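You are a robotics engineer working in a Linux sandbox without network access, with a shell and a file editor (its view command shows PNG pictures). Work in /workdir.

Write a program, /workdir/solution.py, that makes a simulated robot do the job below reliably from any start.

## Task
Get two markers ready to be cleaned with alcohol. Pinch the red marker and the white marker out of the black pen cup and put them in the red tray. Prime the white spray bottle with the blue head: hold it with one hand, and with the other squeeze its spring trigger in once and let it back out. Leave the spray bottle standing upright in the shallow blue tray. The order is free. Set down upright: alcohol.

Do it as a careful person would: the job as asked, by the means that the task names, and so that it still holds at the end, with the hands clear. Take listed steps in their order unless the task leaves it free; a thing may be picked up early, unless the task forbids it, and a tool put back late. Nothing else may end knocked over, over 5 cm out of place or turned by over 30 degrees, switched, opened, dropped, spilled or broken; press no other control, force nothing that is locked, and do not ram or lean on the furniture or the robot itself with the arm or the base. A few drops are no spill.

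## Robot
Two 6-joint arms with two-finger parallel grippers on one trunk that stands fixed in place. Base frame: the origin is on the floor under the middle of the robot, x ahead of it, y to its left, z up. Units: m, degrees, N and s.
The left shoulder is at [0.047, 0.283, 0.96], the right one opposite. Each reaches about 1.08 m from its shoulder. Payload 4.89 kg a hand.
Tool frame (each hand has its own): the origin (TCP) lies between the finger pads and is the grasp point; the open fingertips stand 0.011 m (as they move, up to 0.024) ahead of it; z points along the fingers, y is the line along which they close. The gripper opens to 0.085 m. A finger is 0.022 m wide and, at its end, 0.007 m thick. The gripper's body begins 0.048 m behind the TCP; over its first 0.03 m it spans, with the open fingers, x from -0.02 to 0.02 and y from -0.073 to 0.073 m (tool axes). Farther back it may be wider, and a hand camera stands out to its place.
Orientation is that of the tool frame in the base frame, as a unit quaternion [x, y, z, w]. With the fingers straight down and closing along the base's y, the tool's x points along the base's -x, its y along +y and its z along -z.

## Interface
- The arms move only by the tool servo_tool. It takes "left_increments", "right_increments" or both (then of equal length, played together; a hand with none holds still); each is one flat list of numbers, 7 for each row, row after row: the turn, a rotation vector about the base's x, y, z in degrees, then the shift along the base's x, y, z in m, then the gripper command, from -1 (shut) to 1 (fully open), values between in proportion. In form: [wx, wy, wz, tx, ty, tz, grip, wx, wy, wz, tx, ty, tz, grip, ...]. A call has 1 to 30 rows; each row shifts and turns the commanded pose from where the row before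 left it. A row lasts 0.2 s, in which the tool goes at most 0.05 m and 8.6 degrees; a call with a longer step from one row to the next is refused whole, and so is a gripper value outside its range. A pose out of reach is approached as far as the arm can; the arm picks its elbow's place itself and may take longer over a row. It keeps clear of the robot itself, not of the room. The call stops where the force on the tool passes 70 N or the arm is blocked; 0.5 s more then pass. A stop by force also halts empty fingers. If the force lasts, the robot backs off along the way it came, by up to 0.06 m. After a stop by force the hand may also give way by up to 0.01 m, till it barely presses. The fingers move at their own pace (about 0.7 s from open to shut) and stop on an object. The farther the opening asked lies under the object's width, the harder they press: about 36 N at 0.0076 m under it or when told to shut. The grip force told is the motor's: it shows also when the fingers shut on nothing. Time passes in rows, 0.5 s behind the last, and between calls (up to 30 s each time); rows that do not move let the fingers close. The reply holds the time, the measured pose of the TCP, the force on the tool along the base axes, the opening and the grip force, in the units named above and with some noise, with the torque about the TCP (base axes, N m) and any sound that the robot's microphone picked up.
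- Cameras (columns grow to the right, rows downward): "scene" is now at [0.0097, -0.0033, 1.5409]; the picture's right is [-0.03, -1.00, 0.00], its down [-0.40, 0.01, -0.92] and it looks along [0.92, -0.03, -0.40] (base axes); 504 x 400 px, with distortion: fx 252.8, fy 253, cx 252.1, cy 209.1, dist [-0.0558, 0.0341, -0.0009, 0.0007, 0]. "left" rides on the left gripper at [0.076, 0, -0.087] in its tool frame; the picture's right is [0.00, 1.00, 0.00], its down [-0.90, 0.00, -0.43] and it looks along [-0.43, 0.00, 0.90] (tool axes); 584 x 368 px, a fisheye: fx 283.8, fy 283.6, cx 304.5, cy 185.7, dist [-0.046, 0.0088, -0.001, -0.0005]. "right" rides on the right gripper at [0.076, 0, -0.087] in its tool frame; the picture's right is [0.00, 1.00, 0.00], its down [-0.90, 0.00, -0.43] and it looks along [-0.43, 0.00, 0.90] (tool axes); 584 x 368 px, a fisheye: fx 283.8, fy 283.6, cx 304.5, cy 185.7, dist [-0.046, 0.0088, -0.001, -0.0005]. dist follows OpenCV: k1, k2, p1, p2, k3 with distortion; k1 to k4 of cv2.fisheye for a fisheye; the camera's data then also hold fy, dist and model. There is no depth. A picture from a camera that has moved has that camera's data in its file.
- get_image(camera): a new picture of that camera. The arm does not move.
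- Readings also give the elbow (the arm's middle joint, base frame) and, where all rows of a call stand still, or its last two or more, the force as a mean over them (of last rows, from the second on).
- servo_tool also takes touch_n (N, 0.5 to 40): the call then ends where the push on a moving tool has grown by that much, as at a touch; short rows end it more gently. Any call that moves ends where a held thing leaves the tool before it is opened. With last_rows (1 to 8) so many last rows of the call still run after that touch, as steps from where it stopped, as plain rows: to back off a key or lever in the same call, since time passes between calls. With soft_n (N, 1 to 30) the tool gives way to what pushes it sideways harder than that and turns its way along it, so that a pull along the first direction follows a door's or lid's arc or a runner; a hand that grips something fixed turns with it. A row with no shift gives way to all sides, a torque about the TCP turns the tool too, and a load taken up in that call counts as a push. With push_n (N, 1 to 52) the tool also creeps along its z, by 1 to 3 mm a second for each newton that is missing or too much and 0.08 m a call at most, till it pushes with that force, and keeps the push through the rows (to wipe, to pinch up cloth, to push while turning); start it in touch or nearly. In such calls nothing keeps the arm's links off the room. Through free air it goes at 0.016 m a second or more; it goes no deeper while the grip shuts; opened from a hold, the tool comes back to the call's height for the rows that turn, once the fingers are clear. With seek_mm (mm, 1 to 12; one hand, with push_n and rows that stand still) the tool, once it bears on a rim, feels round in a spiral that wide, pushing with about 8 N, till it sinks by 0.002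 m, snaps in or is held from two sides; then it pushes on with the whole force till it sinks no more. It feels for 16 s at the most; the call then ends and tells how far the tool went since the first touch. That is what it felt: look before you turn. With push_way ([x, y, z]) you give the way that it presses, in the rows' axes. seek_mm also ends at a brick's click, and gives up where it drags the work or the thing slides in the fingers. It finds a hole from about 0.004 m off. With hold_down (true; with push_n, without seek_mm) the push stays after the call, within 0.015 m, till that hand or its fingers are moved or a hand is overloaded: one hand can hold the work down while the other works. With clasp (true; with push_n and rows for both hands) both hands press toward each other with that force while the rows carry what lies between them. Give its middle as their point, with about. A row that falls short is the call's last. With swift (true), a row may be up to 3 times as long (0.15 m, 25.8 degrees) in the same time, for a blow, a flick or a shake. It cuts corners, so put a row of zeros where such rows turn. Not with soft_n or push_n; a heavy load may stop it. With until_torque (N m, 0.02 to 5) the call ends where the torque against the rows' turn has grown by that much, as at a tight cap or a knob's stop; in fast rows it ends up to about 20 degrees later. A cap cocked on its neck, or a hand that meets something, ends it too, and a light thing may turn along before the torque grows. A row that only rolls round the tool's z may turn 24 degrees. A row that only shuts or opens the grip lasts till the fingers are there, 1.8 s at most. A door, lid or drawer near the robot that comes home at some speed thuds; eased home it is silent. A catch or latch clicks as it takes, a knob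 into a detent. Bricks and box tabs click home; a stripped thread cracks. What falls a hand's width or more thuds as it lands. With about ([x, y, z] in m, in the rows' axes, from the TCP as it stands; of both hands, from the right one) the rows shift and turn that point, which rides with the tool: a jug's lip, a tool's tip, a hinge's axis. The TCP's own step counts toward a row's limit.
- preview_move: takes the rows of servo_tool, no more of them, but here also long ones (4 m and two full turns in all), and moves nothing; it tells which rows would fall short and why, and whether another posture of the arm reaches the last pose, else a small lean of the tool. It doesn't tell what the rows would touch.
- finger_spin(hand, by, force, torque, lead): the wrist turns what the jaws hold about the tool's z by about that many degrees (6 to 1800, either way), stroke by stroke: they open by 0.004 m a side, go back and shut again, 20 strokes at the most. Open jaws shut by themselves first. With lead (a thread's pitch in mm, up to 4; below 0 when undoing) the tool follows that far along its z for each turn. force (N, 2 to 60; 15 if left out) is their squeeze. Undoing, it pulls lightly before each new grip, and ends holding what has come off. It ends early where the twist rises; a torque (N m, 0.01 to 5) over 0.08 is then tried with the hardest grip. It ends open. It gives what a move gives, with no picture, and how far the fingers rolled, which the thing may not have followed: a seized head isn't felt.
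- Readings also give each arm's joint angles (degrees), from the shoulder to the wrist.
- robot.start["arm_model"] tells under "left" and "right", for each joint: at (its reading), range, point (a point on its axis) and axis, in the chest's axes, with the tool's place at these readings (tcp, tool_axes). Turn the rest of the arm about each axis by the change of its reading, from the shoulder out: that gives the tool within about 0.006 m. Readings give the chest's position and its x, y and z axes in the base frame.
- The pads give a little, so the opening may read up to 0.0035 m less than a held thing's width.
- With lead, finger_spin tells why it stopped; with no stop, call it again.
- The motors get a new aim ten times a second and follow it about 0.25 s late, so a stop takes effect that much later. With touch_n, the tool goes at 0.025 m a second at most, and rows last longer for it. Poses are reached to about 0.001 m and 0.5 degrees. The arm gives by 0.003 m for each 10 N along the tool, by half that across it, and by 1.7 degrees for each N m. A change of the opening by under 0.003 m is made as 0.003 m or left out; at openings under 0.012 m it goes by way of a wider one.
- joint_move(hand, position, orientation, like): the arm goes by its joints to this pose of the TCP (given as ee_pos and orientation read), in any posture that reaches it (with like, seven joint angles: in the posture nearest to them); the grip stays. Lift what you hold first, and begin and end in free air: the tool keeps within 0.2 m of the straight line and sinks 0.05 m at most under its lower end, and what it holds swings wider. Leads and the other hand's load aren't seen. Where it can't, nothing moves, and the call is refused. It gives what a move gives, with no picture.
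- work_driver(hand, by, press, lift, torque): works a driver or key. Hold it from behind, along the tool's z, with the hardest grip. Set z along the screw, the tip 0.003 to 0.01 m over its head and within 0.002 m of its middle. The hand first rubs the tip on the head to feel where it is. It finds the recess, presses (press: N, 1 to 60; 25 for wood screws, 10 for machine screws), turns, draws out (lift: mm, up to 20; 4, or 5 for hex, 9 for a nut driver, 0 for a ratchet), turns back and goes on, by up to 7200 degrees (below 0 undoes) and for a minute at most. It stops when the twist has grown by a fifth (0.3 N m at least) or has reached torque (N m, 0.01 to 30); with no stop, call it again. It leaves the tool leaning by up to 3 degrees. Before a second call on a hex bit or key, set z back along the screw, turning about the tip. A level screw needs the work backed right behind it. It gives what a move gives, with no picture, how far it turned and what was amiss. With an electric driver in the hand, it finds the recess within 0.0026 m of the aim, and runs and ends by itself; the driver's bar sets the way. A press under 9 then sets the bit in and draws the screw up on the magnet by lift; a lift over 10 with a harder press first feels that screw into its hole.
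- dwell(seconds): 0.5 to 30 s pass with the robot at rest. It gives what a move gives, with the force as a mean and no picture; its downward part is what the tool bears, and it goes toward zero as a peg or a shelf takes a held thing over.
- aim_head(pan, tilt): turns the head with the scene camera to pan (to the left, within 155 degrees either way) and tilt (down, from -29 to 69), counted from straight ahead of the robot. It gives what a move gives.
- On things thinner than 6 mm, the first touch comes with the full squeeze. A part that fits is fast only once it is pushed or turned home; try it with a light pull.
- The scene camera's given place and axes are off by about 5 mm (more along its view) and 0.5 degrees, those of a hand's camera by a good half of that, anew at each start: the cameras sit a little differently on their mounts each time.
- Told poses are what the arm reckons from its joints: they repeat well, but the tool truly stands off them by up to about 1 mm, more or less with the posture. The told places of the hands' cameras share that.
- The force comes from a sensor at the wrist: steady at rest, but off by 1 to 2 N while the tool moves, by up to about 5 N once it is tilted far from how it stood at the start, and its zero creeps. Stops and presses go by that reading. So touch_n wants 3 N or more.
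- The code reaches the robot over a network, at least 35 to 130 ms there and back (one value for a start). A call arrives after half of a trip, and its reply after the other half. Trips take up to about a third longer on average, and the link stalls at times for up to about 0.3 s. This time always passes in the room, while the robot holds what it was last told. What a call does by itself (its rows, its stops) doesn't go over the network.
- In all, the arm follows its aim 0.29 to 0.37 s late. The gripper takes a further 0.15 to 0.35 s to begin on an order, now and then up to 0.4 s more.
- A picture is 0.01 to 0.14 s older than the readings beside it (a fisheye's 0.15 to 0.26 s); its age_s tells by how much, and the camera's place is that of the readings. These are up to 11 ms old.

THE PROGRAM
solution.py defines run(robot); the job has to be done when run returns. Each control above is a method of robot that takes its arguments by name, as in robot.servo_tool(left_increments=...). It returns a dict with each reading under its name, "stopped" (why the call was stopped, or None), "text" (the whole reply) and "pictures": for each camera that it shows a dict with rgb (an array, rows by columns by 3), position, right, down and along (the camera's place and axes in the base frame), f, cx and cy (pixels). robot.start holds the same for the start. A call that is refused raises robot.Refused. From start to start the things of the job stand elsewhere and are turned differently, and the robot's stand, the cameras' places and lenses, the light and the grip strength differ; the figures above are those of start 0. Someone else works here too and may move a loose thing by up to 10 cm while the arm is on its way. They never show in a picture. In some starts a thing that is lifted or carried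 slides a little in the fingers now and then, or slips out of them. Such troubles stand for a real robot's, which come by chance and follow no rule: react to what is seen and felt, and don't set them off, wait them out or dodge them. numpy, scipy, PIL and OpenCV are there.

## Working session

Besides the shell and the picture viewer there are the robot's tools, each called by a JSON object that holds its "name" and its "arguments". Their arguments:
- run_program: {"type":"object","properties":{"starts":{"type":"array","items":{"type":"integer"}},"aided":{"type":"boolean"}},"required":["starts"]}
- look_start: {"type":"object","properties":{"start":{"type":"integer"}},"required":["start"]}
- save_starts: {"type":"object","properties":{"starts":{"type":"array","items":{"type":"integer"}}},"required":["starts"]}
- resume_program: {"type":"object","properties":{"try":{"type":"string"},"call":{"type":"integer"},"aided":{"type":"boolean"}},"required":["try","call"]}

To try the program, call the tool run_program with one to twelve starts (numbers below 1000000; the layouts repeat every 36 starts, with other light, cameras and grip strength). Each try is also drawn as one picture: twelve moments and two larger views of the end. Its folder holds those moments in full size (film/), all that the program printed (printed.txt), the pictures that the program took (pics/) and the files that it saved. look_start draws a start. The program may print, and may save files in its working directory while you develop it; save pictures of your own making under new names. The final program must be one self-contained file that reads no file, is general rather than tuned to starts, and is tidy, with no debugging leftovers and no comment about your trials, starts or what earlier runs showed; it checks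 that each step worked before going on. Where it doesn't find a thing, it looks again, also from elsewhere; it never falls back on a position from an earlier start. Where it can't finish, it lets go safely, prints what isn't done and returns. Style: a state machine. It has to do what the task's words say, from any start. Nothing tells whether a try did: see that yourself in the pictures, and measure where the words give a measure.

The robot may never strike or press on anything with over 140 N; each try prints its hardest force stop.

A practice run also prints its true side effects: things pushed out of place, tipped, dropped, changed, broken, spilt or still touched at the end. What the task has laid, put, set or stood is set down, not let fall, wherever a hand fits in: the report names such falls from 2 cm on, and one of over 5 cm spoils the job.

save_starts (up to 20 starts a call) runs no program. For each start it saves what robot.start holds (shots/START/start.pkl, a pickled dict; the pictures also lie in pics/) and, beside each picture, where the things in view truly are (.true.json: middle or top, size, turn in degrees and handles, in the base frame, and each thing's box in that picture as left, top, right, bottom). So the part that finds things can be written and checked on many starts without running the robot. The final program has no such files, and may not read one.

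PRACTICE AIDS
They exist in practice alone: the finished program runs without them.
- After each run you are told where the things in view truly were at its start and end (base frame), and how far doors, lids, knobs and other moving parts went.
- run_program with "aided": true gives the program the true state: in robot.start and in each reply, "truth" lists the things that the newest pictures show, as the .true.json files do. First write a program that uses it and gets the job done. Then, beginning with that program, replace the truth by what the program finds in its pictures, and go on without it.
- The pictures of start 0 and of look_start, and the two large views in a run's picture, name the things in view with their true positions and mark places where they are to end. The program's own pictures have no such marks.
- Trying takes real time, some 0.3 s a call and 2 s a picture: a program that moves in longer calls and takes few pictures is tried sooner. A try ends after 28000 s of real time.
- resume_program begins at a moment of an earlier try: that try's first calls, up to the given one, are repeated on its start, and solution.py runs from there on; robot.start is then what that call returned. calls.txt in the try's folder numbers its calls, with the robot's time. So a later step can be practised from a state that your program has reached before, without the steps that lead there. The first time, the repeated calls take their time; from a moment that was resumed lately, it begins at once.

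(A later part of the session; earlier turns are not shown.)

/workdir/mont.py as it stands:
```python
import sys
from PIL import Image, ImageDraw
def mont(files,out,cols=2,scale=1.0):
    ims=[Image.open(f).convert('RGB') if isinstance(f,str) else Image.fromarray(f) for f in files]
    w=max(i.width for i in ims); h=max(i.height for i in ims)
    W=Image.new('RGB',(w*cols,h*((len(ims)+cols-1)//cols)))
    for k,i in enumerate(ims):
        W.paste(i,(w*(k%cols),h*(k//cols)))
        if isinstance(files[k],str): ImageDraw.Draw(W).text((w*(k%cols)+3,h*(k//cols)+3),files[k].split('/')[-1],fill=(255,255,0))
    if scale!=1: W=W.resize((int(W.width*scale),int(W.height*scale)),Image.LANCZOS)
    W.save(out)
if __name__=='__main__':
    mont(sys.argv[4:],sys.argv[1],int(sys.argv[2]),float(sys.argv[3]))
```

{"name": "run_program", "arguments": {"starts": [182,183,184,185,186,187,188,189,190,191,192,210]}}

```text
start 182: the program ran to its end; ended at 751 s after 244 calls; force stops 0; side effects: none; picture: runs/054_start182/film.png
truly, at the start (base frame, m): alcohol sprayer middle [0.904, 0.023, 1.156], turned 115.0 degrees; alcohol sprayer trigger middle [0.917, -0.004, 1.217], turned to -0.0 degrees (shut 0.0, open 20.0); drip tray top [0.717, -0.282, 1.054], turned 128.0 degrees; marker pen middle [0.824, 0.18, 1.129], turned 0.0 degrees; red tray middle [0.634, 0.419, 1.067], turned -145.0 degrees; marker pen middle [0.803, 0.192, 1.129], turned 0.0 degrees; wet resin figure middle [0.693, -0.25, 1.08], turned -52.0 degrees
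truly, at the end (base frame, m): alcohol sprayer middle [0.73, -0.285, 1.16], turned -142.0 degrees; alcohol sprayer trigger middle [0.754, -0.266, 1.221], turned to -0.0 degrees (shut 0.0, open 20.0); drip tray top [0.717, -0.282, 1.054], turned 128.0 degrees; marker pen middle [0.643, 0.406, 1.061], turned 118.0 degrees; red tray middle [0.634, 0.419, 1.067], turned -145.0 degrees; marker pen middle [0.62, 0.437, 1.061], turned 125.0 degrees
truly, parts that move: alcohol sprayer trigger turns from 0 (shut) to 20 (open) degrees: -0 at the start, -0 to 20 on the way, -0 at the end
PUT_ASIDE: the spray bottle slipped out of the right hand
Both markers lie in the red tray, and the primed spray bottle stands in the blue tray.

start 183: the program ran to its end; ended at 846 s after 273 calls; force stops 0; side effects: none; picture: runs/054_start183/film.png
truly, at the start (base frame, m): alcohol sprayer middle [0.88, -0.111, 1.156], turned 176.0 degrees; alcohol sprayer trigger middle [0.91, -0.113, 1.217], turned to -0.0 degrees (shut 0.0, open 20.0); drip tray top [0.812, -0.486, 1.054], turned 149.0 degrees; marker pen middle [0.824, 0.13, 1.129], turned 0.0 degrees; red tray middle [0.62, 0.381, 1.067], turned -136.0 degrees; marker pen middle [0.803, 0.142, 1.129], turned 0.0 degrees; pen cup middle [0.81, 0.13, 1.097], turned 0.0 degrees
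truly, at the end (base frame, m): alcohol sprayer middle [0.824, -0.487, 1.16], turned -129.0 degrees; alcohol sprayer trigger middle [0.842, -0.464, 1.221], turned to -0.0 degrees (shut 0.0, open 20.0); drip tray top [0.812, -0.486, 1.054], turned 149.0 degrees; marker pen middle [0.604, 0.396, 1.061], turned -107.0 degrees; red tray middle [0.62, 0.381, 1.067], turned -136.0 degrees; marker pen middle [0.631, 0.368, 1.061], turned -46.0 degrees
truly, parts that move: alcohol sprayer trigger turns from 0 (shut) to 20 (open) degrees: -0 at the start, -0 to 20 on the way, -0 at the end
STAND_BOTTLE: the spray bottle slipped out of the right hand
PUT_ASIDE: the spray bottle slipped out of the right hand
Both markers lie in the red tray, and the primed spray bottle stands in the blue tray.

start 184: the program ran to its end; ended at 525 s after 175 calls; force stops 0; side effects: none; picture: runs/054_start184/film.png
truly, at the start (base frame, m): alcohol sprayer middle [0.97, 0.206, 1.156], turned -82.0 degrees; alcohol sprayer trigger middle [0.966, 0.236, 1.217], turned to -0.0 degrees (shut 0.0, open 20.0); drip tray top [0.995, -0.253, 1.054], turned 67.0 degrees; marker pen middle [0.874, 0.18, 1.129], turned 0.0 degrees; red tray middle [0.796, 0.39, 1.067], turned -170.0 degrees; marker pen middle [0.853, 0.192, 1.129], turned 0.0 degrees
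truly, at the end (base frame, m): alcohol sprayer middle [0.961, -0.257, 1.16], turned -8.0 degrees; alcohol sprayer trigger middle [0.931, -0.253, 1.221], turned to -0.0 degrees (shut 0.0, open 20.0); drip tray top [0.995, -0.253, 1.054], turned 68.0 degrees; marker pen middle [0.798, 0.375, 1.061], turned -81.0 degrees; red tray middle [0.796, 0.39, 1.067], turned -170.0 degrees; marker pen middle [0.794, 0.407, 1.061], turned -82.0 degrees
truly, parts that move: alcohol sprayer trigger turns from 0 (shut) to 20 (open) degrees: -0 at the start, -0 to 20 on the way, -0 at the end
Both markers lie in the red tray, and the primed spray bottle stands in the blue tray.

start 185: the program ran to its end; ended at 624 s after 208 calls; force stops 0; side effects: none; picture: runs/054_start185/film.png
truly, at the start (base frame, m): alcohol sprayer middle [0.989, 0.047, 1.156], turned 1.0 degrees; alcohol sprayer trigger middle [0.959, 0.046, 1.217], turned to -0.0 degrees (shut 0.0, open 20.0); drip tray top [0.781, -0.42, 1.054], turned -19.0 degrees; marker pen middle [0.774, 0.18, 1.129], turned 0.0 degrees; red tray middle [0.736, 0.387, 1.067], turned 154.0 degrees; marker pen middle [0.753, 0.192, 1.129], turned 0.0 degrees
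truly, at the end (base frame, m): alcohol sprayer middle [0.77, -0.424, 1.16], turned 70.0 degrees; alcohol sprayer trigger middle [0.76, -0.452, 1.221], turned to -0.0 degrees (shut 0.0, open 20.0); drip tray top [0.781, -0.42, 1.054], turned -20.0 degrees; marker pen middle [0.747, 0.408, 1.061], turned 68.0 degrees; red tray middle [0.736, 0.387, 1.067], turned 154.0 degrees; marker pen middle [0.729, 0.373, 1.061], turned -117.0 degrees
truly, parts that move: alcohol sprayer trigger turns from 0 (shut) to 20 (open) degrees: -0 at the start, -0 to 20 on the way, -0 at the end
Both markers lie in the red tray, and the primed spray bottle stands in the blue tray.

start 186: the program ran to its end; ended at 544 s after 180 calls; force stops 0; side effects: none; picture: runs/054_start186/film.png
truly, at the start (base frame, m): alcohol sprayer middle [0.79, -0.043, 1.156], turned -65.0 degrees; alcohol sprayer trigger middle [0.778, -0.015, 1.217], turned to -0.0 degrees (shut 0.0, open 20.0); marker pen middle [0.774, 0.18, 1.129], turned 0.0 degrees; red tray middle [0.572, 0.371, 1.067], turned 8.0 degrees; marker pen middle [0.753, 0.192, 1.129], turned 0.0 degrees; wet resin figure middle [0.635, -0.202, 1.08], turned 163.0 degrees; drip tray middle [0.692, -0.22, 1.062], turned -17.0 degrees; wet resin figure middle [0.73, -0.232, 1.08], turned 163.0 degrees
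truly, at the end (base frame, m): alcohol sprayer middle [0.702, -0.192, 1.16], turned -130.0 degrees; alcohol sprayer trigger middle [0.721, -0.17, 1.221], turned to -0.0 degrees (shut 0.0, open 20.0); drip tray top [0.692, -0.22, 1.054], turned -17.0 degrees; marker pen middle [0.574, 0.348, 1.061], turned -80.0 degrees; red tray middle [0.572, 0.371, 1.067], turned 7.0 degrees; marker pen middle [0.568, 0.386, 1.061], turned 96.0 degrees
truly, parts that move: alcohol sprayer trigger turns from 0 (shut) to 20 (open) degrees: -0 at the start, -0 to 20 on the way, -0 at the end
Both markers lie in the red tray, and the primed spray bottle stands in the blue tray.

start 187: the program ran to its end; ended at 529 s after 181 calls; force stops 0; side effects: none; picture: runs/054_start187/film.png
truly, at the start (base frame, m): alcohol sprayer middle [0.89, -0.069, 1.156], turned 74.0 degrees; alcohol sprayer trigger middle [0.882, -0.098, 1.217], turned to -0.0 degrees (shut 0.0, open 20.0); drip tray top [0.95, -0.278, 1.054], turned 125.0 degrees; marker pen middle [0.774, 0.13, 1.129], turned 0.0 degrees; red tray middle [0.687, 0.404, 1.067], turned -30.0 degrees; marker pen middle [0.753, 0.142, 1.129], turned 0.0 degrees; pen cup middle [0.76, 0.13, 1.097], turned 0.0 degrees
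truly, at the end (base frame, m): alcohol sprayer middle [0.95, -0.292, 1.16], turned 34.0 degrees; alcohol sprayer trigger middle [0.925, -0.309, 1.221], turned to -0.0 degrees (shut 0.0, open 20.0); drip tray top [0.95, -0.278, 1.054], turned 125.0 degrees; marker pen middle [0.676, 0.39, 1.061], turned -122.0 degrees; red tray middle [0.687, 0.404, 1.067], turned -30.0 degrees; marker pen middle [0.696, 0.424, 1.061], turned -120.0 degrees
truly, parts that move: alcohol sprayer trigger turns from 0 (shut) to 20 (open) degrees: -0 at the start, -0 to 20 on the way, -0 at the end
Both markers lie in the red tray, and the primed spray bottle stands in the blue tray.

start 188: the program ran to its end; ended at 446 s after 155 calls; force stops 0; side effects: none; picture: runs/054_start188/film.png
truly, at the start (base frame, m): alcohol sprayer middle [0.809, -0.085, 1.156], turned 62.0 degrees; alcohol sprayer trigger middle [0.795, -0.112, 1.217], turned to -0.0 degrees (shut 0.0, open 20.0); drip tray top [0.701, -0.292, 1.054], turned -80.0 degrees; marker pen middle [0.874, 0.13, 1.129], turned 0.0 degrees; red tray middle [0.735, 0.447, 1.067], turned 66.0 degrees; marker pen middle [0.853, 0.142, 1.129], turned 0.0 degrees; wet resin figure middle [0.691, -0.233, 1.08], turned 100.0 degrees; drip tray middle [0.701, -0.292, 1.062], turned -80.0 degrees
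truly, at the end (base frame, m): alcohol sprayer middle [0.69, -0.282, 1.16], turned 2.0 degrees; alcohol sprayer trigger middle [0.66, -0.283, 1.221], turned to -0.0 degrees (shut 0.0, open 20.0); drip tray top [0.701, -0.292, 1.054], turned -80.0 degrees; marker pen middle [0.749, 0.439, 1.061], turned 160.0 degrees; red tray middle [0.735, 0.447, 1.067], turned 66.0 degrees; marker pen middle [0.714, 0.456, 1.061], turned 156.0 degrees
truly, parts that move: alcohol sprayer trigger turns from 0 (shut) to 20 (open) degrees: -0 at the start, -0 to 20 on the way, -0 at the end
Both markers lie in the red tray, and the primed spray bottle stands in the blue tray.

start 189: the program ran to its end; ended at 567 s after 187 calls; force stops 0; side effects: none; picture: runs/054_start189/film.png
truly, at the start (base frame, m): alcohol sprayer middle [0.618, 0.014, 1.156], turned -162.0 degrees; alcohol sprayer trigger middle [0.646, 0.023, 1.217], turned to -0.0 degrees (shut 0.0, open 20.0); drip tray top [0.752, -0.476, 1.054], turned -17.0 degrees; marker pen middle [0.774, 0.13, 1.129], turned 0.0 degrees; red tray middle [0.844, 0.491, 1.067], turned 43.0 degrees; marker pen middle [0.753, 0.142, 1.129], turned 0.0 degrees; pen cup middle [0.76, 0.13, 1.097], turned 0.0 degrees
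truly, at the end (base frame, m): alcohol sprayer middle [0.745, -0.466, 1.16], turned -113.0 degrees; alcohol sprayer trigger middle [0.757, -0.439, 1.221], turned to -0.0 degrees (shut 0.0, open 20.0); drip tray top [0.752, -0.476, 1.054], turned -17.0 degrees; marker pen middle [0.826, 0.506, 1.061], turned -49.0 degrees; red tray middle [0.844, 0.491, 1.067], turned 43.0 degrees; marker pen middle [0.854, 0.477, 1.061], turned -49.0 degrees
truly, parts that move: alcohol sprayer trigger turns from 0 (shut) to 20 (open) degrees: -0 at the start, -0 to 20 on the way, -0 at the end
Both markers lie in the red tray, and the primed spray bottle stands in the blue tray.

start 190: the program ran to its end; ended at 521 s after 181 calls; force stops 0; side effects: none; picture: runs/054_start190/film.png
truly, at the start (base frame, m): alcohol sprayer middle [1.003, -0.151, 1.156], turned 175.0 degrees; drip tray top [0.822, -0.161, 1.054], turned -95.0 degrees; marker pen middle [0.824, 0.13, 1.129], turned 0.0 degrees; red tray middle [0.603, 0.321, 1.067], turned -60.0 degrees; marker pen middle [0.803, 0.142, 1.129], turned 0.0 degrees
truly, at the end (base frame, m): alcohol sprayer middle [0.832, -0.152, 1.16], turned 168.0 degrees; alcohol sprayer trigger middle [0.861, -0.158, 1.221], turned to -0.0 degrees (shut 0.0, open 20.0); drip tray top [0.822, -0.161, 1.054], turned -95.0 degrees; marker pen middle [0.581, 0.311, 1.061], turned 44.0 degrees; red tray middle [0.603, 0.321, 1.067], turned -60.0 degrees; marker pen middle [0.615, 0.33, 1.061], turned 29.0 degrees
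truly, parts that move: alcohol sprayer trigger turns from 0 (shut) to 20 (open) degrees: -0 at the start, -0 to 20 on the way, -0 at the end
Both markers lie in the red tray, and the primed spray bottle stands in the blue tray.

start 191: the program ran to its end; ended at 545 s after 180 calls; force stops 0; side effects: none; picture: runs/054_start191/film.png
truly, at the start (base frame, m): alcohol sprayer middle [0.909, 0.225, 1.156], turned -102.0 degrees; alcohol sprayer trigger middle [0.915, 0.254, 1.217], turned to -0.0 degrees (shut 0.0, open 20.0); drip tray top [0.725, -0.295, 1.054], turned -160.0 degrees; marker pen middle [0.824, 0.18, 1.129], turned 0.0 degrees; red tray middle [0.709, 0.376, 1.067], turned -128.0 degrees; marker pen middle [0.803, 0.192, 1.129], turned 0.0 degrees; wet resin figure middle [0.687, -0.309, 1.08], turned 20.0 degrees; pen cup middle [0.81, 0.18, 1.097], turned 0.0 degrees
truly, at the end (base frame, m): alcohol sprayer middle [0.736, -0.299, 1.16], turned 118.0 degrees; alcohol sprayer trigger middle [0.75, -0.326, 1.221], turned to -0.0 degrees (shut 0.0, open 20.0); drip tray top [0.725, -0.295, 1.054], turned -160.0 degrees; marker pen middle [0.695, 0.389, 1.061], turned 139.0 degrees; red tray middle [0.709, 0.376, 1.067], turned -128.0 degrees; marker pen middle [0.723, 0.365, 1.061], turned -39.0 degrees
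truly, parts that move: alcohol sprayer trigger turns from 0 (shut) to 20 (open) degrees: -0 at the start, -0 to 20 on the way, -0 at the end
Both markers lie in the red tray, and the primed spray bottle stands in the blue tray.

start 192: the program ran to its end; ended at 722 s after 254 calls; force stops 0; side effects: none; picture: runs/054_start192/film.png
truly, at the start (base frame, m): alcohol sprayer middle [0.421, -0.461, 1.156], turned -88.0 degrees; alcohol sprayer trigger middle [0.42, -0.431, 1.217], turned to -0.0 degrees (shut 0.0, open 20.0); drip tray top [0.55, -0.824, 1.054], turned -92.0 degrees; marker pen middle [0.675, -0.42, 1.129], turned -45.0 degrees; red tray middle [0.95, -0.233, 1.067], turned -13.0 degrees; marker pen middle [0.668, -0.396, 1.129], turned -45.0 degrees
truly, at the end (base frame, m): alcohol sprayer middle [0.563, -0.817, 1.16], turned -25.0 degrees; alcohol sprayer trigger middle [0.536, -0.804, 1.221], turned to -0.0 degrees (shut 0.0, open 20.0); drip tray top [0.55, -0.824, 1.054], turned -92.0 degrees; marker pen middle [0.953, -0.217, 1.061], turned 76.0 degrees; red tray middle [0.95, -0.233, 1.067], turned -13.0 degrees; marker pen middle [0.945, -0.252, 1.061], turned 76.0 degrees
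truly, parts that move: alcohol sprayer trigger turns from 0 (shut) to 20 (open) degrees: -0 at the start, -0 to 20 on the way, -0 at the end
Both markers lie in the red tray, and the primed spray bottle stands in the blue tray.

start 210: the program ran to its end; ended at 553 s after 184 calls; force stops 0; side effects: none; picture: runs/054_start210/film.png
truly, at the start (base frame, m): alcohol sprayer middle [1.044, -0.159, 1.156], turned 71.0 degrees; drip tray top [0.67, -0.383, 1.054], turned 80.0 degrees; marker pen middle [0.824, 0.13, 1.129], turned 0.0 degrees; red tray middle [0.925, 0.455, 1.067], turned -105.0 degrees; marker pen middle [0.803, 0.142, 1.129], turned 0.0 degrees
truly, at the end (base frame, m): alcohol sprayer middle [0.68, -0.395, 1.16], turned 171.0 degrees; alcohol sprayer trigger middle [0.709, -0.399, 1.221], turned to -0.0 degrees (shut 0.0, open 20.0); drip tray top [0.67, -0.383, 1.054], turned 80.0 degrees; marker pen middle [0.96, 0.446, 1.061], turned 166.0 degrees; red tray middle [0.925, 0.455, 1.067], turned -105.0 degrees; marker pen middle [0.904, 0.459, 1.061], turned -15.0 degrees
truly, parts that move: alcohol sprayer trigger turns from 0 (shut) to 20 (open) degrees: -0 at the start, -0 to 20 on the way, -0 at the end
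Both markers lie in the red tray, and the primed spray bottle stands in the blue tray.
```

View /workdir/runs/054_start183/film.png

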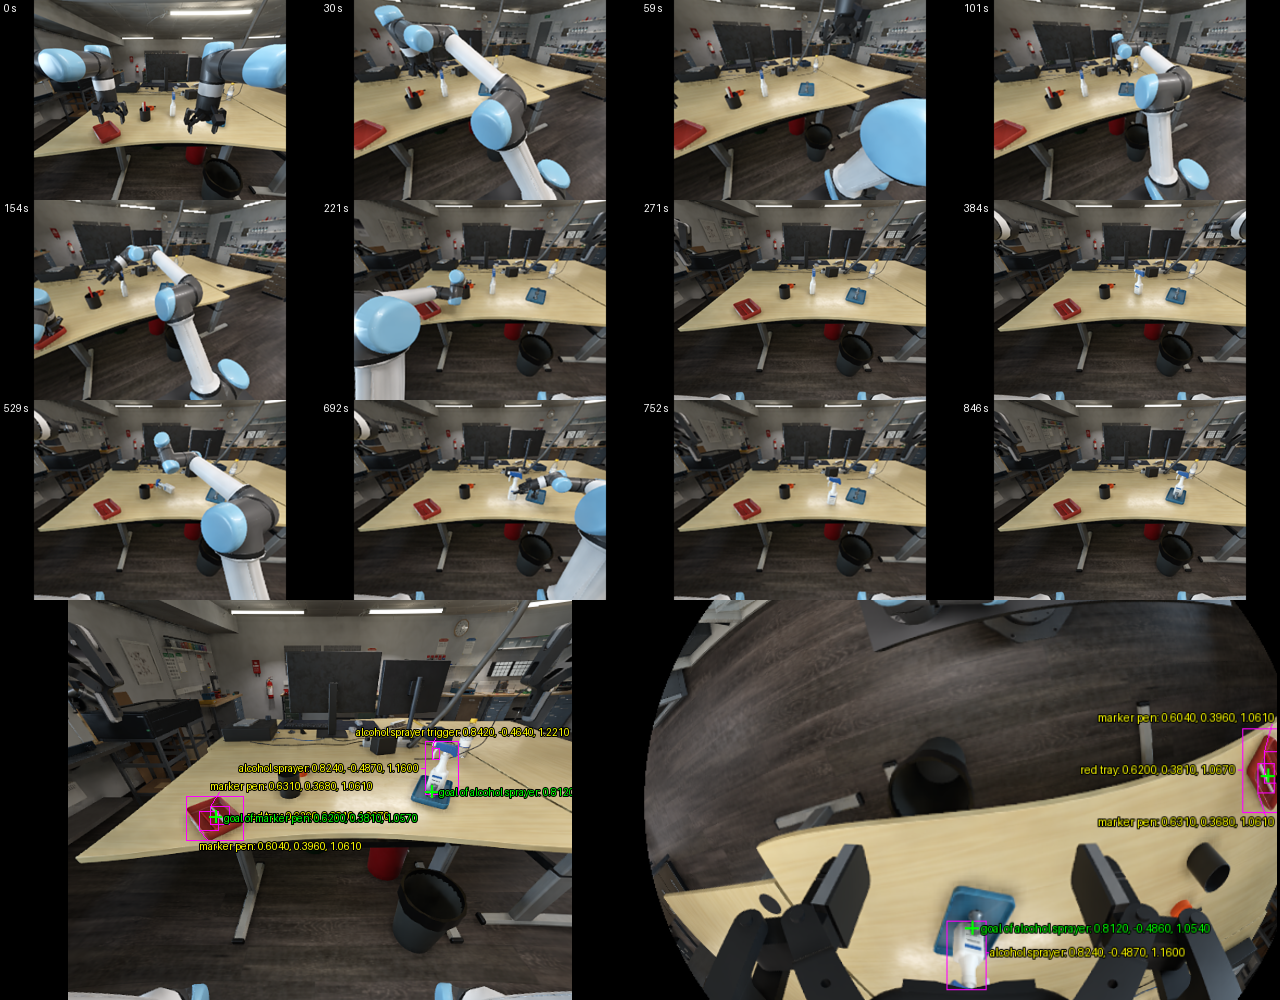

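View /workdir/runs/054_start182/film.png

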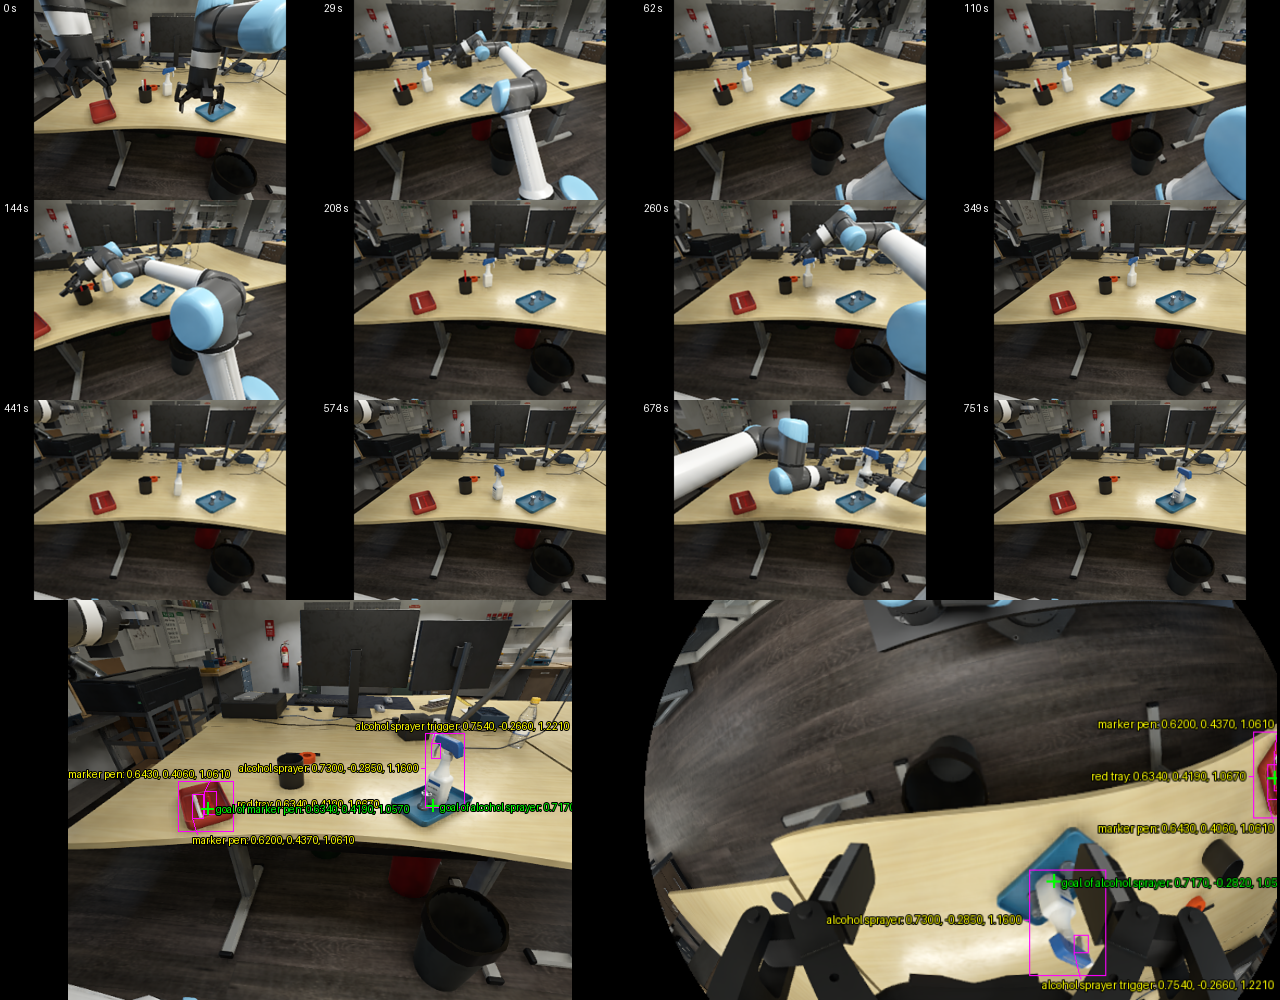

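{"name": "run_program", "arguments": {"starts": [193,194,195,196,197,198,199,200,201,202,203,204]}}

```text
start 193: the program ran to its end; ended at 556 s after 182 calls; force stops 0; side effects: none; picture: runs/055_start193/film.png
truly, at the start (base frame, m): alcohol sprayer middle [0.944, 0.038, 1.156], turned -5.0 degrees; alcohol sprayer trigger middle [0.914, 0.041, 1.217], turned to -0.0 degrees (shut 0.0, open 20.0); drip tray top [0.672, -0.152, 1.054], turned -108.0 degrees; marker pen middle [0.874, 0.13, 1.129], turned 0.0 degrees; red tray middle [0.956, 0.338, 1.067], turned -153.0 degrees; marker pen middle [0.853, 0.142, 1.129], turned 0.0 degrees; wet resin figure middle [0.659, -0.19, 1.08], turned 72.0 degrees; drip tray middle [0.672, -0.152, 1.062], turned -108.0 degrees; wet resin figure middle [0.691, -0.095, 1.08], turned 72.0 degrees
truly, at the end (base frame, m): alcohol sprayer middle [0.669, -0.138, 1.16], turned -26.0 degrees; alcohol sprayer trigger middle [0.642, -0.124, 1.221], turned to -0.0 degrees (shut 0.0, open 20.0); drip tray top [0.672, -0.152, 1.054], turned -108.0 degrees; marker pen middle [0.947, 0.357, 1.061], turned -63.0 degrees; red tray middle [0.956, 0.338, 1.067], turned -153.0 degrees; marker pen middle [0.967, 0.318, 1.061], turned -63.0 degrees
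truly, parts that move: alcohol sprayer trigger turns from 0 (shut) to 20 (open) degrees: -0 at the start, -0 to 20 on the way, -0 at the end
Both markers lie in the red tray, and the primed spray bottle stands in the blue tray.

start 194: the program ran to its end; ended at 418 s after 149 calls; force stops 0; side effects: none; picture: runs/055_start194/film.png
truly, at the start (base frame, m): alcohol sprayer middle [0.636, 0.068, 1.156], turned 47.0 degrees; alcohol sprayer trigger middle [0.615, 0.046, 1.217], turned to -0.0 degrees (shut 0.0, open 20.0); drip tray top [0.884, -0.239, 1.054], turned -123.0 degrees; marker pen middle [0.774, 0.18, 1.129], turned 0.0 degrees; red tray middle [0.783, 0.432, 1.067], turned 96.0 degrees; marker pen middle [0.753, 0.192, 1.129], turned 0.0 degrees
truly, at the end (base frame, m): alcohol sprayer middle [0.879, -0.227, 1.16], turned -26.0 degrees; alcohol sprayer trigger middle [0.852, -0.213, 1.221], turned to -0.0 degrees (shut 0.0, open 20.0); drip tray top [0.884, -0.239, 1.054], turned -123.0 degrees; marker pen middle [0.805, 0.435, 1.061], turned 9.0 degrees; red tray middle [0.783, 0.432, 1.067], turned 96.0 degrees; marker pen middle [0.767, 0.434, 1.061], turned 5.0 degrees
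truly, parts that move: alcohol sprayer trigger turns from 0 (shut) to 20 (open) degrees: -0 at the start, -0 to 20 on the way, -0 at the end
Both markers lie in the red tray, and the primed spray bottle stands in the blue tray.

start 195: the program ran to its end; ended at 527 s after 178 calls; force stops 0; side effects: none; picture: runs/055_start195/film.png
truly, at the start (base frame, m): alcohol sprayer middle [0.755, -0.086, 1.156], turned 56.0 degrees; alcohol sprayer trigger middle [0.738, -0.11, 1.217], turned to -0.0 degrees (shut 0.0, open 20.0); drip tray top [0.907, -0.286, 1.054], turned -12.0 degrees; marker pen middle [0.774, 0.18, 1.129], turned 0.0 degrees; red tray middle [0.688, 0.432, 1.067], turned 87.0 degrees; marker pen middle [0.753, 0.192, 1.129], turned 0.0 degrees; pen cup middle [0.76, 0.18, 1.097], turned 0.0 degrees
truly, at the end (base frame, m): alcohol sprayer middle [0.9, -0.276, 1.16], turned -101.0 degrees; alcohol sprayer trigger middle [0.906, -0.247, 1.221], turned to -0.0 degrees (shut 0.0, open 20.0); drip tray top [0.907, -0.286, 1.054], turned -12.0 degrees; marker pen middle [0.667, 0.436, 1.061], turned 176.0 degrees; red tray middle [0.688, 0.432, 1.067], turned 88.0 degrees; marker pen middle [0.71, 0.436, 1.061], turned 176.0 degrees
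truly, parts that move: alcohol sprayer trigger turns from 0 (shut) to 20 (open) degrees: -0 at the start, -0 to 20 on the way, -0 at the end
Both markers lie in the red tray, and the primed spray bottle stands in the blue tray.

start 196: the program ran to its end; ended at 737 s after 261 calls; force stops 0; side effects: none; picture: runs/055_start196/film.png
truly, at the start (base frame, m): alcohol sprayer middle [0.683, 0.094, 1.156], turned -23.0 degrees; alcohol sprayer trigger middle [0.656, 0.105, 1.217], turned to -0.0 degrees (shut 0.0, open 20.0); marker pen middle [0.824, 0.18, 1.129], turned 0.0 degrees; red tray middle [0.671, 0.449, 1.067], turned -78.0 degrees; marker pen middle [0.803, 0.192, 1.129], turned 0.0 degrees
truly, at the end (base frame, m): alcohol sprayer middle [0.683, 0.094, 1.156], turned -23.0 degrees; alcohol sprayer trigger middle [0.656, 0.105, 1.217], turned to -0.0 degrees (shut 0.0, open 20.0); drip tray top [0.851, -0.426, 1.054], turned -31.0 degrees; marker pen middle [0.772, 0.133, 1.119], turned 119.0 degrees; red tray middle [0.671, 0.449, 1.067], turned -78.0 degrees; marker pen middle [0.79, 0.137, 1.117], turned -55.0 degrees
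truly, parts that move: alcohol sprayer trigger turns from 0 (shut) to 20 (open) degrees: -0 at the start, -0 to -0 on the way, -0 at the end
MEASURE: the red marker is not where it should be
MEASURE: the red marker is not where it should be
MEASURE: the red marker is not where it should be
MEASURE: the red marker is not where it should be
MEASURE: the red marker is not where it should be
MEASURE: the red marker is not where it should be
MEASURE: the red marker is not where it should be
MEASURE: the red marker is not where it should be
MEASURE: the red marker is not where it should be
MEASURE: the red marker is not where it should be
MEASURE: the red marker is not where it should be
MEASURE: the red marker is not where it should be
MEASURE: the red marker is not where it should be
MEASURE: the red marker is not where it should be
MEASURE: the red marker is not where it should be
Not done: the white marker is not in the red tray; the red marker is not in the red tray; the spray bottle is not primed; the spray bottle does not stand in the blue tray.

start 197: the program ran to its end; ended at 627 s after 221 calls; force stops 0; side effects: none; picture: runs/055_start197/film.png
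truly, at the start (base frame, m): alcohol sprayer middle [0.812, -0.146, 1.156], turned 53.0 degrees; alcohol sprayer trigger middle [0.795, -0.17, 1.217], turned to -0.0 degrees (shut 0.0, open 20.0); drip tray top [0.844, -0.405, 1.054], turned -101.0 degrees; marker pen middle [0.774, 0.18, 1.129], turned 0.0 degrees; red tray middle [0.872, 0.534, 1.067], turned 136.0 degrees; marker pen middle [0.753, 0.192, 1.129], turned 0.0 degrees
truly, at the end (base frame, m): alcohol sprayer middle [0.838, -0.395, 1.16], turned -12.0 degrees; alcohol sprayer trigger middle [0.808, -0.389, 1.221], turned to -0.0 degrees (shut 0.0, open 20.0); drip tray top [0.844, -0.405, 1.054], turned -101.0 degrees; marker pen middle [0.886, 0.547, 1.061], turned 42.0 degrees; red tray middle [0.872, 0.534, 1.067], turned 136.0 degrees; marker pen middle [0.856, 0.521, 1.061], turned -134.0 degrees
truly, parts that move: alcohol sprayer trigger turns from 0 (shut) to 20 (open) degrees: -0 at the start, -0 to 20 on the way, -0 at the end
LAY_MARKER: the white marker slipped out of the left hand
LAY_MARKER: the red marker slipped out of the left hand
Both markers lie in the red tray, and the primed spray bottle stands in the blue tray.

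start 198: the program ran to its end; ended at 555 s after 188 calls; force stops 0; side effects: none; picture: runs/055_start198/film.png
truly, at the start (base frame, m): alcohol sprayer middle [0.724, -0.047, 1.156], turned -177.0 degrees; alcohol sprayer trigger middle [0.754, -0.045, 1.217], turned to -0.0 degrees (shut 0.0, open 20.0); drip tray top [0.646, -0.238, 1.054], turned -24.0 degrees; marker pen middle [0.774, 0.13, 1.129], turned 0.0 degrees; red tray middle [0.709, 0.357, 1.067], turned 109.0 degrees; marker pen middle [0.753, 0.142, 1.129], turned 0.0 degrees; wet resin figure middle [0.591, -0.214, 1.08], turned 156.0 degrees; drip tray middle [0.646, -0.238, 1.062], turned -24.0 degrees; wet resin figure middle [0.683, -0.254, 1.08], turned 156.0 degrees; pen cup middle [0.76, 0.13, 1.097], turned 0.0 degrees
truly, at the end (base frame, m): alcohol sprayer middle [0.657, -0.209, 1.16], turned -136.0 degrees; alcohol sprayer trigger middle [0.679, -0.189, 1.221], turned to -0.0 degrees (shut 0.0, open 20.0); drip tray top [0.646, -0.238, 1.054], turned -24.0 degrees; marker pen middle [0.702, 0.354, 1.061], turned -158.0 degrees; red tray middle [0.709, 0.357, 1.067], turned 109.0 degrees; marker pen middle [0.732, 0.365, 1.061], turned 19.0 degrees
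truly, parts that move: alcohol sprayer trigger turns from 0 (shut) to 20 (open) degrees: -0 at the start, -0 to 20 on the way, -0 at the end
Both markers lie in the red tray, and the primed spray bottle stands in the blue tray.

start 199: the program ran to its end; ended at 530 s after 177 calls; force stops 0; side effects: none; picture: runs/055_start199/film.png
truly, at the start (base frame, m): alcohol sprayer middle [1.007, -0.018, 1.156], turned -131.0 degrees; alcohol sprayer trigger middle [1.027, 0.005, 1.217], turned to -0.0 degrees (shut 0.0, open 20.0); drip tray top [0.772, -0.464, 1.054], turned -105.0 degrees; marker pen middle [0.874, 0.13, 1.129], turned 0.0 degrees; red tray middle [0.834, 0.388, 1.067], turned 44.0 degrees; marker pen middle [0.853, 0.142, 1.129], turned 0.0 degrees
truly, at the end (base frame, m): alcohol sprayer middle [0.777, -0.456, 1.16], turned 173.0 degrees; alcohol sprayer trigger middle [0.807, -0.459, 1.221], turned to -0.0 degrees (shut 0.0, open 20.0); drip tray top [0.772, -0.464, 1.054], turned -105.0 degrees; marker pen middle [0.848, 0.372, 1.061], turned -48.0 degrees; red tray middle [0.834, 0.388, 1.067], turned 44.0 degrees; marker pen middle [0.822, 0.398, 1.061], turned -47.0 degrees
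truly, parts that move: alcohol sprayer trigger turns from 0 (shut) to 20 (open) degrees: -0 at the start, -0 to 20 on the way, -0 at the end
Both markers lie in the red tray, and the primed spray bottle stands in the blue tray.

start 200: the program ran to its end; ended at 503 s after 172 calls; force stops 0; side effects: none; picture: runs/055_start200/film.png
truly, at the start (base frame, m): alcohol sprayer middle [1.035, -0.126, 1.156], turned -151.0 degrees; alcohol sprayer trigger middle [1.061, -0.111, 1.217], turned to -0.0 degrees (shut 0.0, open 20.0); drip tray top [0.731, -0.311, 1.054], turned -124.0 degrees; marker pen middle [0.774, 0.08, 1.129], turned 0.0 degrees; red tray middle [0.6, 0.414, 1.067], turned -18.0 degrees; marker pen middle [0.753, 0.092, 1.129], turned 0.0 degrees; pen cup middle [0.76, 0.08, 1.097], turned 0.0 degrees
truly, at the end (base frame, m): alcohol sprayer middle [0.743, -0.305, 1.16], turned 153.0 degrees; alcohol sprayer trigger middle [0.769, -0.319, 1.221], turned to -0.0 degrees (shut 0.0, open 20.0); drip tray top [0.731, -0.311, 1.054], turned -124.0 degrees; marker pen middle [0.609, 0.439, 1.061], turned -106.0 degrees; red tray middle [0.6, 0.414, 1.067], turned -18.0 degrees; marker pen middle [0.595, 0.394, 1.061], turned 71.0 degrees
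truly, parts that move: alcohol sprayer trigger turns from 0 (shut) to 20 (open) degrees: -0 at the start, -0 to 20 on the way, -0 at the end
Both markers lie in the red tray, and the primed spray bottle stands in the blue tray.

start 201: the program ran to its end; ended at 548 s after 179 calls; force stops 0; side effects: none; picture: runs/055_start201/film.png
truly, at the start (base frame, m): alcohol sprayer middle [0.831, -0.131, 1.156], turned -80.0 degrees; alcohol sprayer trigger middle [0.826, -0.101, 1.217], turned to -0.0 degrees (shut 0.0, open 20.0); marker pen middle [0.874, 0.13, 1.129], turned 0.0 degrees; red tray middle [0.727, 0.476, 1.067], turned 173.0 degrees; marker pen middle [0.853, 0.142, 1.129], turned 0.0 degrees
truly, at the end (base frame, m): alcohol sprayer middle [0.858, -0.426, 1.16], turned -147.0 degrees; alcohol sprayer trigger middle [0.883, -0.41, 1.221], turned to -0.0 degrees (shut 0.0, open 20.0); drip tray top [0.842, -0.423, 1.054], turned 130.0 degrees; marker pen middle [0.723, 0.454, 1.061], turned -97.0 degrees; red tray middle [0.727, 0.476, 1.067], turned 173.0 degrees; marker pen middle [0.73, 0.497, 1.061], turned -99.0 degrees
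truly, parts that move: alcohol sprayer trigger turns from 0 (shut) to 20 (open) degrees: -0 at the start, -0 to 20 on the way, -0 at the end
Both markers lie in the red tray, and the primed spray bottle stands in the blue tray.

start 202: the program ran to its end; ended at 536 s after 175 calls; force stops 0; side effects: none; picture: runs/055_start202/film.png
truly, at the start (base frame, m): alcohol sprayer middle [0.96, -0.013, 1.156], turned 46.0 degrees; alcohol sprayer trigger middle [0.939, -0.034, 1.217], turned to -0.0 degrees (shut 0.0, open 20.0); drip tray top [0.818, -0.358, 1.054], turned -86.0 degrees; marker pen middle [0.824, 0.18, 1.129], turned 0.0 degrees; red tray middle [0.833, 0.41, 1.067], turned 33.0 degrees; marker pen middle [0.803, 0.192, 1.129], turned 0.0 degrees
truly, at the end (base frame, m): alcohol sprayer middle [0.809, -0.351, 1.16], turned 5.0 degrees; alcohol sprayer trigger middle [0.779, -0.354, 1.221], turned to -0.0 degrees (shut 0.0, open 20.0); drip tray top [0.818, -0.358, 1.054], turned -86.0 degrees; marker pen middle [0.823, 0.423, 1.061], turned 124.0 degrees; red tray middle [0.833, 0.41, 1.067], turned 33.0 degrees; marker pen middle [0.845, 0.392, 1.061], turned -58.0 degrees
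truly, parts that move: alcohol sprayer trigger turns from 0 (shut) to 20 (open) degrees: -0 at the start, -0 to 20 on the way, -0 at the end
Both markers lie in the red tray, and the primed spray bottle stands in the blue tray.

start 203: the program ran to its end; ended at 521 s after 179 calls; force stops 0; side effects: none; picture: runs/055_start203/film.png
truly, at the start (base frame, m): alcohol sprayer middle [0.847, -0.05, 1.156], turned 131.0 degrees; alcohol sprayer trigger middle [0.866, -0.073, 1.217], turned to -0.0 degrees (shut 0.0, open 20.0); drip tray top [0.819, -0.372, 1.054], turned 39.0 degrees; marker pen middle [0.824, 0.18, 1.129], turned 0.0 degrees; red tray middle [0.849, 0.525, 1.067], turned 80.0 degrees; marker pen middle [0.803, 0.192, 1.129], turned 0.0 degrees
truly, at the end (base frame, m): alcohol sprayer middle [0.817, -0.386, 1.16], turned 121.0 degrees; alcohol sprayer trigger middle [0.832, -0.412, 1.221], turned to -0.0 degrees (shut 0.0, open 20.0); drip tray top [0.819, -0.372, 1.054], turned 39.0 degrees; marker pen middle [0.868, 0.522, 1.061], turned -12.0 degrees; red tray middle [0.849, 0.525, 1.067], turned 80.0 degrees; marker pen middle [0.826, 0.53, 1.061], turned -11.0 degrees
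truly, parts that move: alcohol sprayer trigger turns from 0 (shut) to 20 (open) degrees: -0 at the start, -0 to 20 on the way, -0 at the end
Both markers lie in the red tray, and the primed spray bottle stands in the blue tray.

start 204: the program ran to its end; ended at 420 s after 146 calls; force stops 0; side effects: none; picture: runs/055_start204/film.png
truly, at the start (base frame, m): alcohol sprayer middle [0.92, -0.061, 1.156], turned -164.0 degrees; alcohol sprayer trigger middle [0.949, -0.053, 1.217], turned to -0.0 degrees (shut 0.0, open 20.0); drip tray top [0.692, -0.036, 1.054], turned -12.0 degrees; marker pen middle [0.824, 0.13, 1.129], turned 0.0 degrees; red tray middle [0.633, 0.29, 1.067], turned 73.0 degrees; marker pen middle [0.803, 0.142, 1.129], turned 0.0 degrees; wet resin figure middle [0.633, -0.023, 1.08], turned 168.0 degrees; drip tray middle [0.692, -0.036, 1.062], turned -12.0 degrees; wet resin figure middle [0.731, -0.045, 1.08], turned 168.0 degrees
truly, at the end (base frame, m): alcohol sprayer middle [0.685, -0.026, 1.16], turned -110.0 degrees; alcohol sprayer trigger middle [0.695, 0.002, 1.221], turned to -0.0 degrees (shut 0.0, open 20.0); drip tray top [0.692, -0.036, 1.054], turned -12.0 degrees; marker pen middle [0.615, 0.297, 1.061], turned 165.0 degrees; red tray middle [0.633, 0.29, 1.067], turned 73.0 degrees; marker pen middle [0.655, 0.285, 1.061], turned -19.0 degrees
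truly, parts that move: alcohol sprayer trigger turns from 0 (shut) to 20 (open) degrees: -0 at the start, -0 to 20 on the way, -0 at the end
Both markers lie in the red tray, and the primed spray bottle stands in the blue tray.
```

View /workdir/runs/055_start196/film.png

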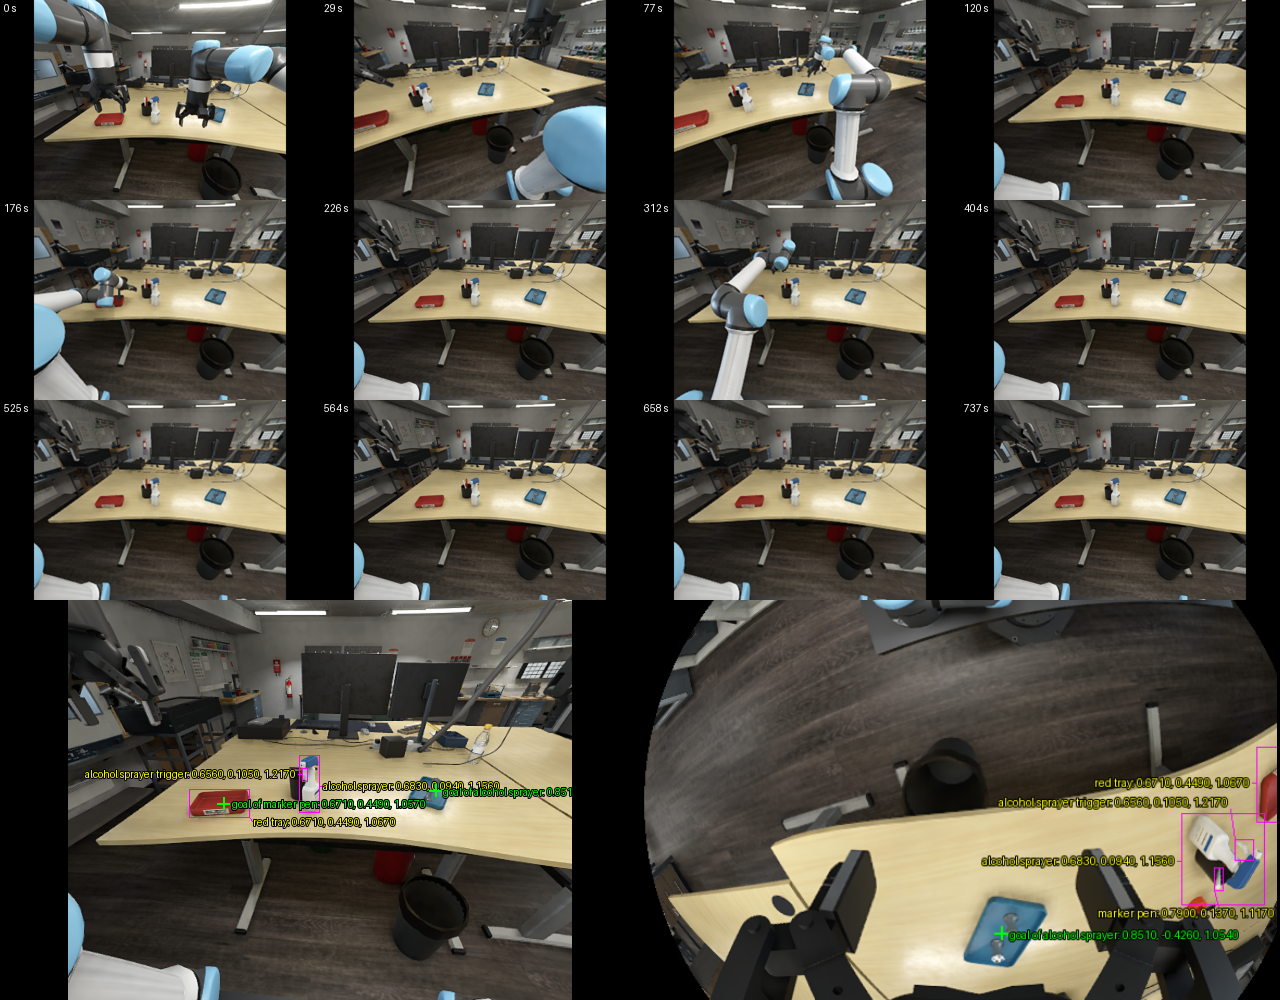

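```bash
cd /workdir && cat fp.py; ls runs/055_start196/pics | grep png | tr '\n' ' '; sed -n 160,187p src/a_head.py
```

```text
"""replay from the pics of a final-build run (no arm clouds but the fingers)"""
from rl import *
import json
from PIL import Image
def fpic(r,name,mount=None):
    f=f'/workdir/runs/{r}/pics/{name}'
    d=json.load(open(f+'.json')); d['rgb']=np.asarray(Image.open(f+'.png').convert('RGB'))
    cl=S.Cloud(np.array([[0,0,-5.]]),np.array([0.01]))
    if d['model']=='fisheye':
        view=S.frame(*(np.array(d[k]) for k in ('position','right','along')))
        c=S.frame(S.CAMERA_AT,np.array([0,1.,0]),np.array([-np.sin(np.radians(25.5)),0,np.cos(np.radians(25.5))]))
        tool=view@np.linalg.inv(c); h=S.hand_balls(S.OPEN); cl=S.Cloud(S.placed(tool,h[:,:3]),h[:,3])
    return S.Picture(d,mount or S.Camera(),[cl])
def fworld(r):
    w=S.World(); e=eyes(w); e.map_desk([fpic(r,n) for n in [f.split('/')[-1][:-4] for f in sorted(glob.glob(f'/workdir/runs/{r}/pics/*scene.png'))[1:4]]]); return w,e
CAM=S.frame(S.CAMERA_AT,np.array([0,1.,0]),np.array([-np.sin(np.radians(25.5)),0,np.cos(np.radians(25.5))]))
def calib(p):
    tool=p.told@np.linalg.inv(CAM); m=p.camera
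    if m.offset_score<S.CALIBRATED:
        view=p.view; fit=S.refine(S.PADS,tool,[p],S.ON_MOUNT,None,view,rounds=16)
        if fit.score>max(m.offset_score,S.SURE):
            m.offset=np.linalg.inv(p.told)@tool@np.linalg.inv(fit.pose)@view; m.offset_score=fit.score
    return p
000_left.png 000_right.png 000_scene.png 005_scene.png 007_scene.png 009_scene.png 012_left.png 015_left.png 017_left.png 020_left.png 022_left.png 025_left.png 030_right.png 033_right.png 035_right.png 038_right.png 040_right.png 043_right.png 046_right.png 049_right.png 051_right.png 055_scene.png 057_right.png 061_left.png 064_left.png 066_left.png 070_scene.png 072_right.png 075_right.png 079_left.png 081_left.png 084_left.png 088_scene.png 090_right.png 094_left.png 096_left.png 100_left.png 104_scene.png 106_right.png 108_right.png 111_right.png 113_right.png 117_left.png 119_left.png 122_left.png 126_scene.png 128_right.png 130_right.png 133_right.png 136_left.png 138_left.png 141_left.png 144_scene.png 146_right.png 149_left.png 152_left.png 154_left.png 157_scene.png 159_right.png 161_right.png 163_right.png 166_right.png 169_left.png 171_left.png 174_left.png 177_scene.png 179_right.png 181_right.png 183_right.png 185_right.png 189_left.png 191_left.png 193_left.png 197_scene.png 199_right.png 202_left.png 204_left.png 206_left.png 209_left.png 212_scene.png 214_right.png 217_left.png 219_left.png 221_left.png 225_scene.png 227_right.png 230_left.png 232_left.png 236_left.png 239_scene.png 241_right.png 244_left.png 247_right.png 251_left.png 253_left.png 255_left.png 258_scene.png 260_right.png 263_left.png 265_left.png 268_right.png 272_left.png 274_left.png 276_left.png 279_scene.png 281_right.png 283_right.png 285_right.png 287_right.png 290_left.png 292_left.png 296_left.png 299_left.png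     return np.array([(x, y, z) for x, z in outline for y in (-half_width, half_width)])


def marker_shape(colour):
    return Shape([rod(MARKER_RADIUS, -MARKER_HALF, MARKER_HALF)],
                 [Part(colour, turned((0.0064, -MARKER_HALF), (0.0064, MARKER_HALF)), 72)],
                 balls([0], [0], np.linspace(-0.069, 0.069, 24), MARKER_RADIUS))


def tray_shape(colour, half, height):
    return Shape([Prism(half, TRAY_CORNER, 0, height, wall=TRAY_WALL)],
                 [Part(colour, boxed(half, TRAY_CORNER, (0.003, 0), (0, height)), 64)])


MARKER_RADIUS, MARKER_HALF = 0.007, 0.075
CUP_RADIUS, CUP_HEIGHT = 0.045, 0.095
BOTTLE_HALF, BODY_HALF, BODY_CORNER, NECK_RADIUS = 0.106, (0.033, 0.025), 0.007, 0.015
FIGURE_RADIUS, FIGURE_HEIGHT = 0.017, 0.052
RED_HALF, BLUE_HALF = (0.100, 0.065), (0.120, 0.070)
TRAY_CORNER, TRAY_WALL, TRAY_FLOOR = 0.018, 0.004, 0.004

# A marker's origin is its middle and its z runs along it. The other things have theirs in the middle of the foot.
CUP = Shape([rod(CUP_RADIUS, 0, CUP_HEIGHT, wall=0.004)],
            [Part("black", turned((CUP_RADIUS, 0), (CUP_RADIUS, CUP_HEIGHT)), 48)])
FIGURE = Shape([rod(FIGURE_RADIUS, 0, FIGURE_HEIGHT)],
               [Part("grey", turned((0.017, 0), (0.017, 0.005), (0.009, 0.015)), 24),
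                Part("grey", turned((0.0135, 0.035), (0.0135, 0.048)), 16)])
TRUNK = Shape([Prism((0.14, 0.14), 0.08, 0, 1.65)])
```

```bash
cd /workdir && P=runs/055_start196/pics; python3 mont.py v.png 3 0.9 $P/030_right.png $P/033_right.png $P/035_right.png $P/046_right.png $P/049_right.png $P/051_right.png $P/061_left.png $P/064_left.png $P/066_left.png
```

```text
(no output)
```

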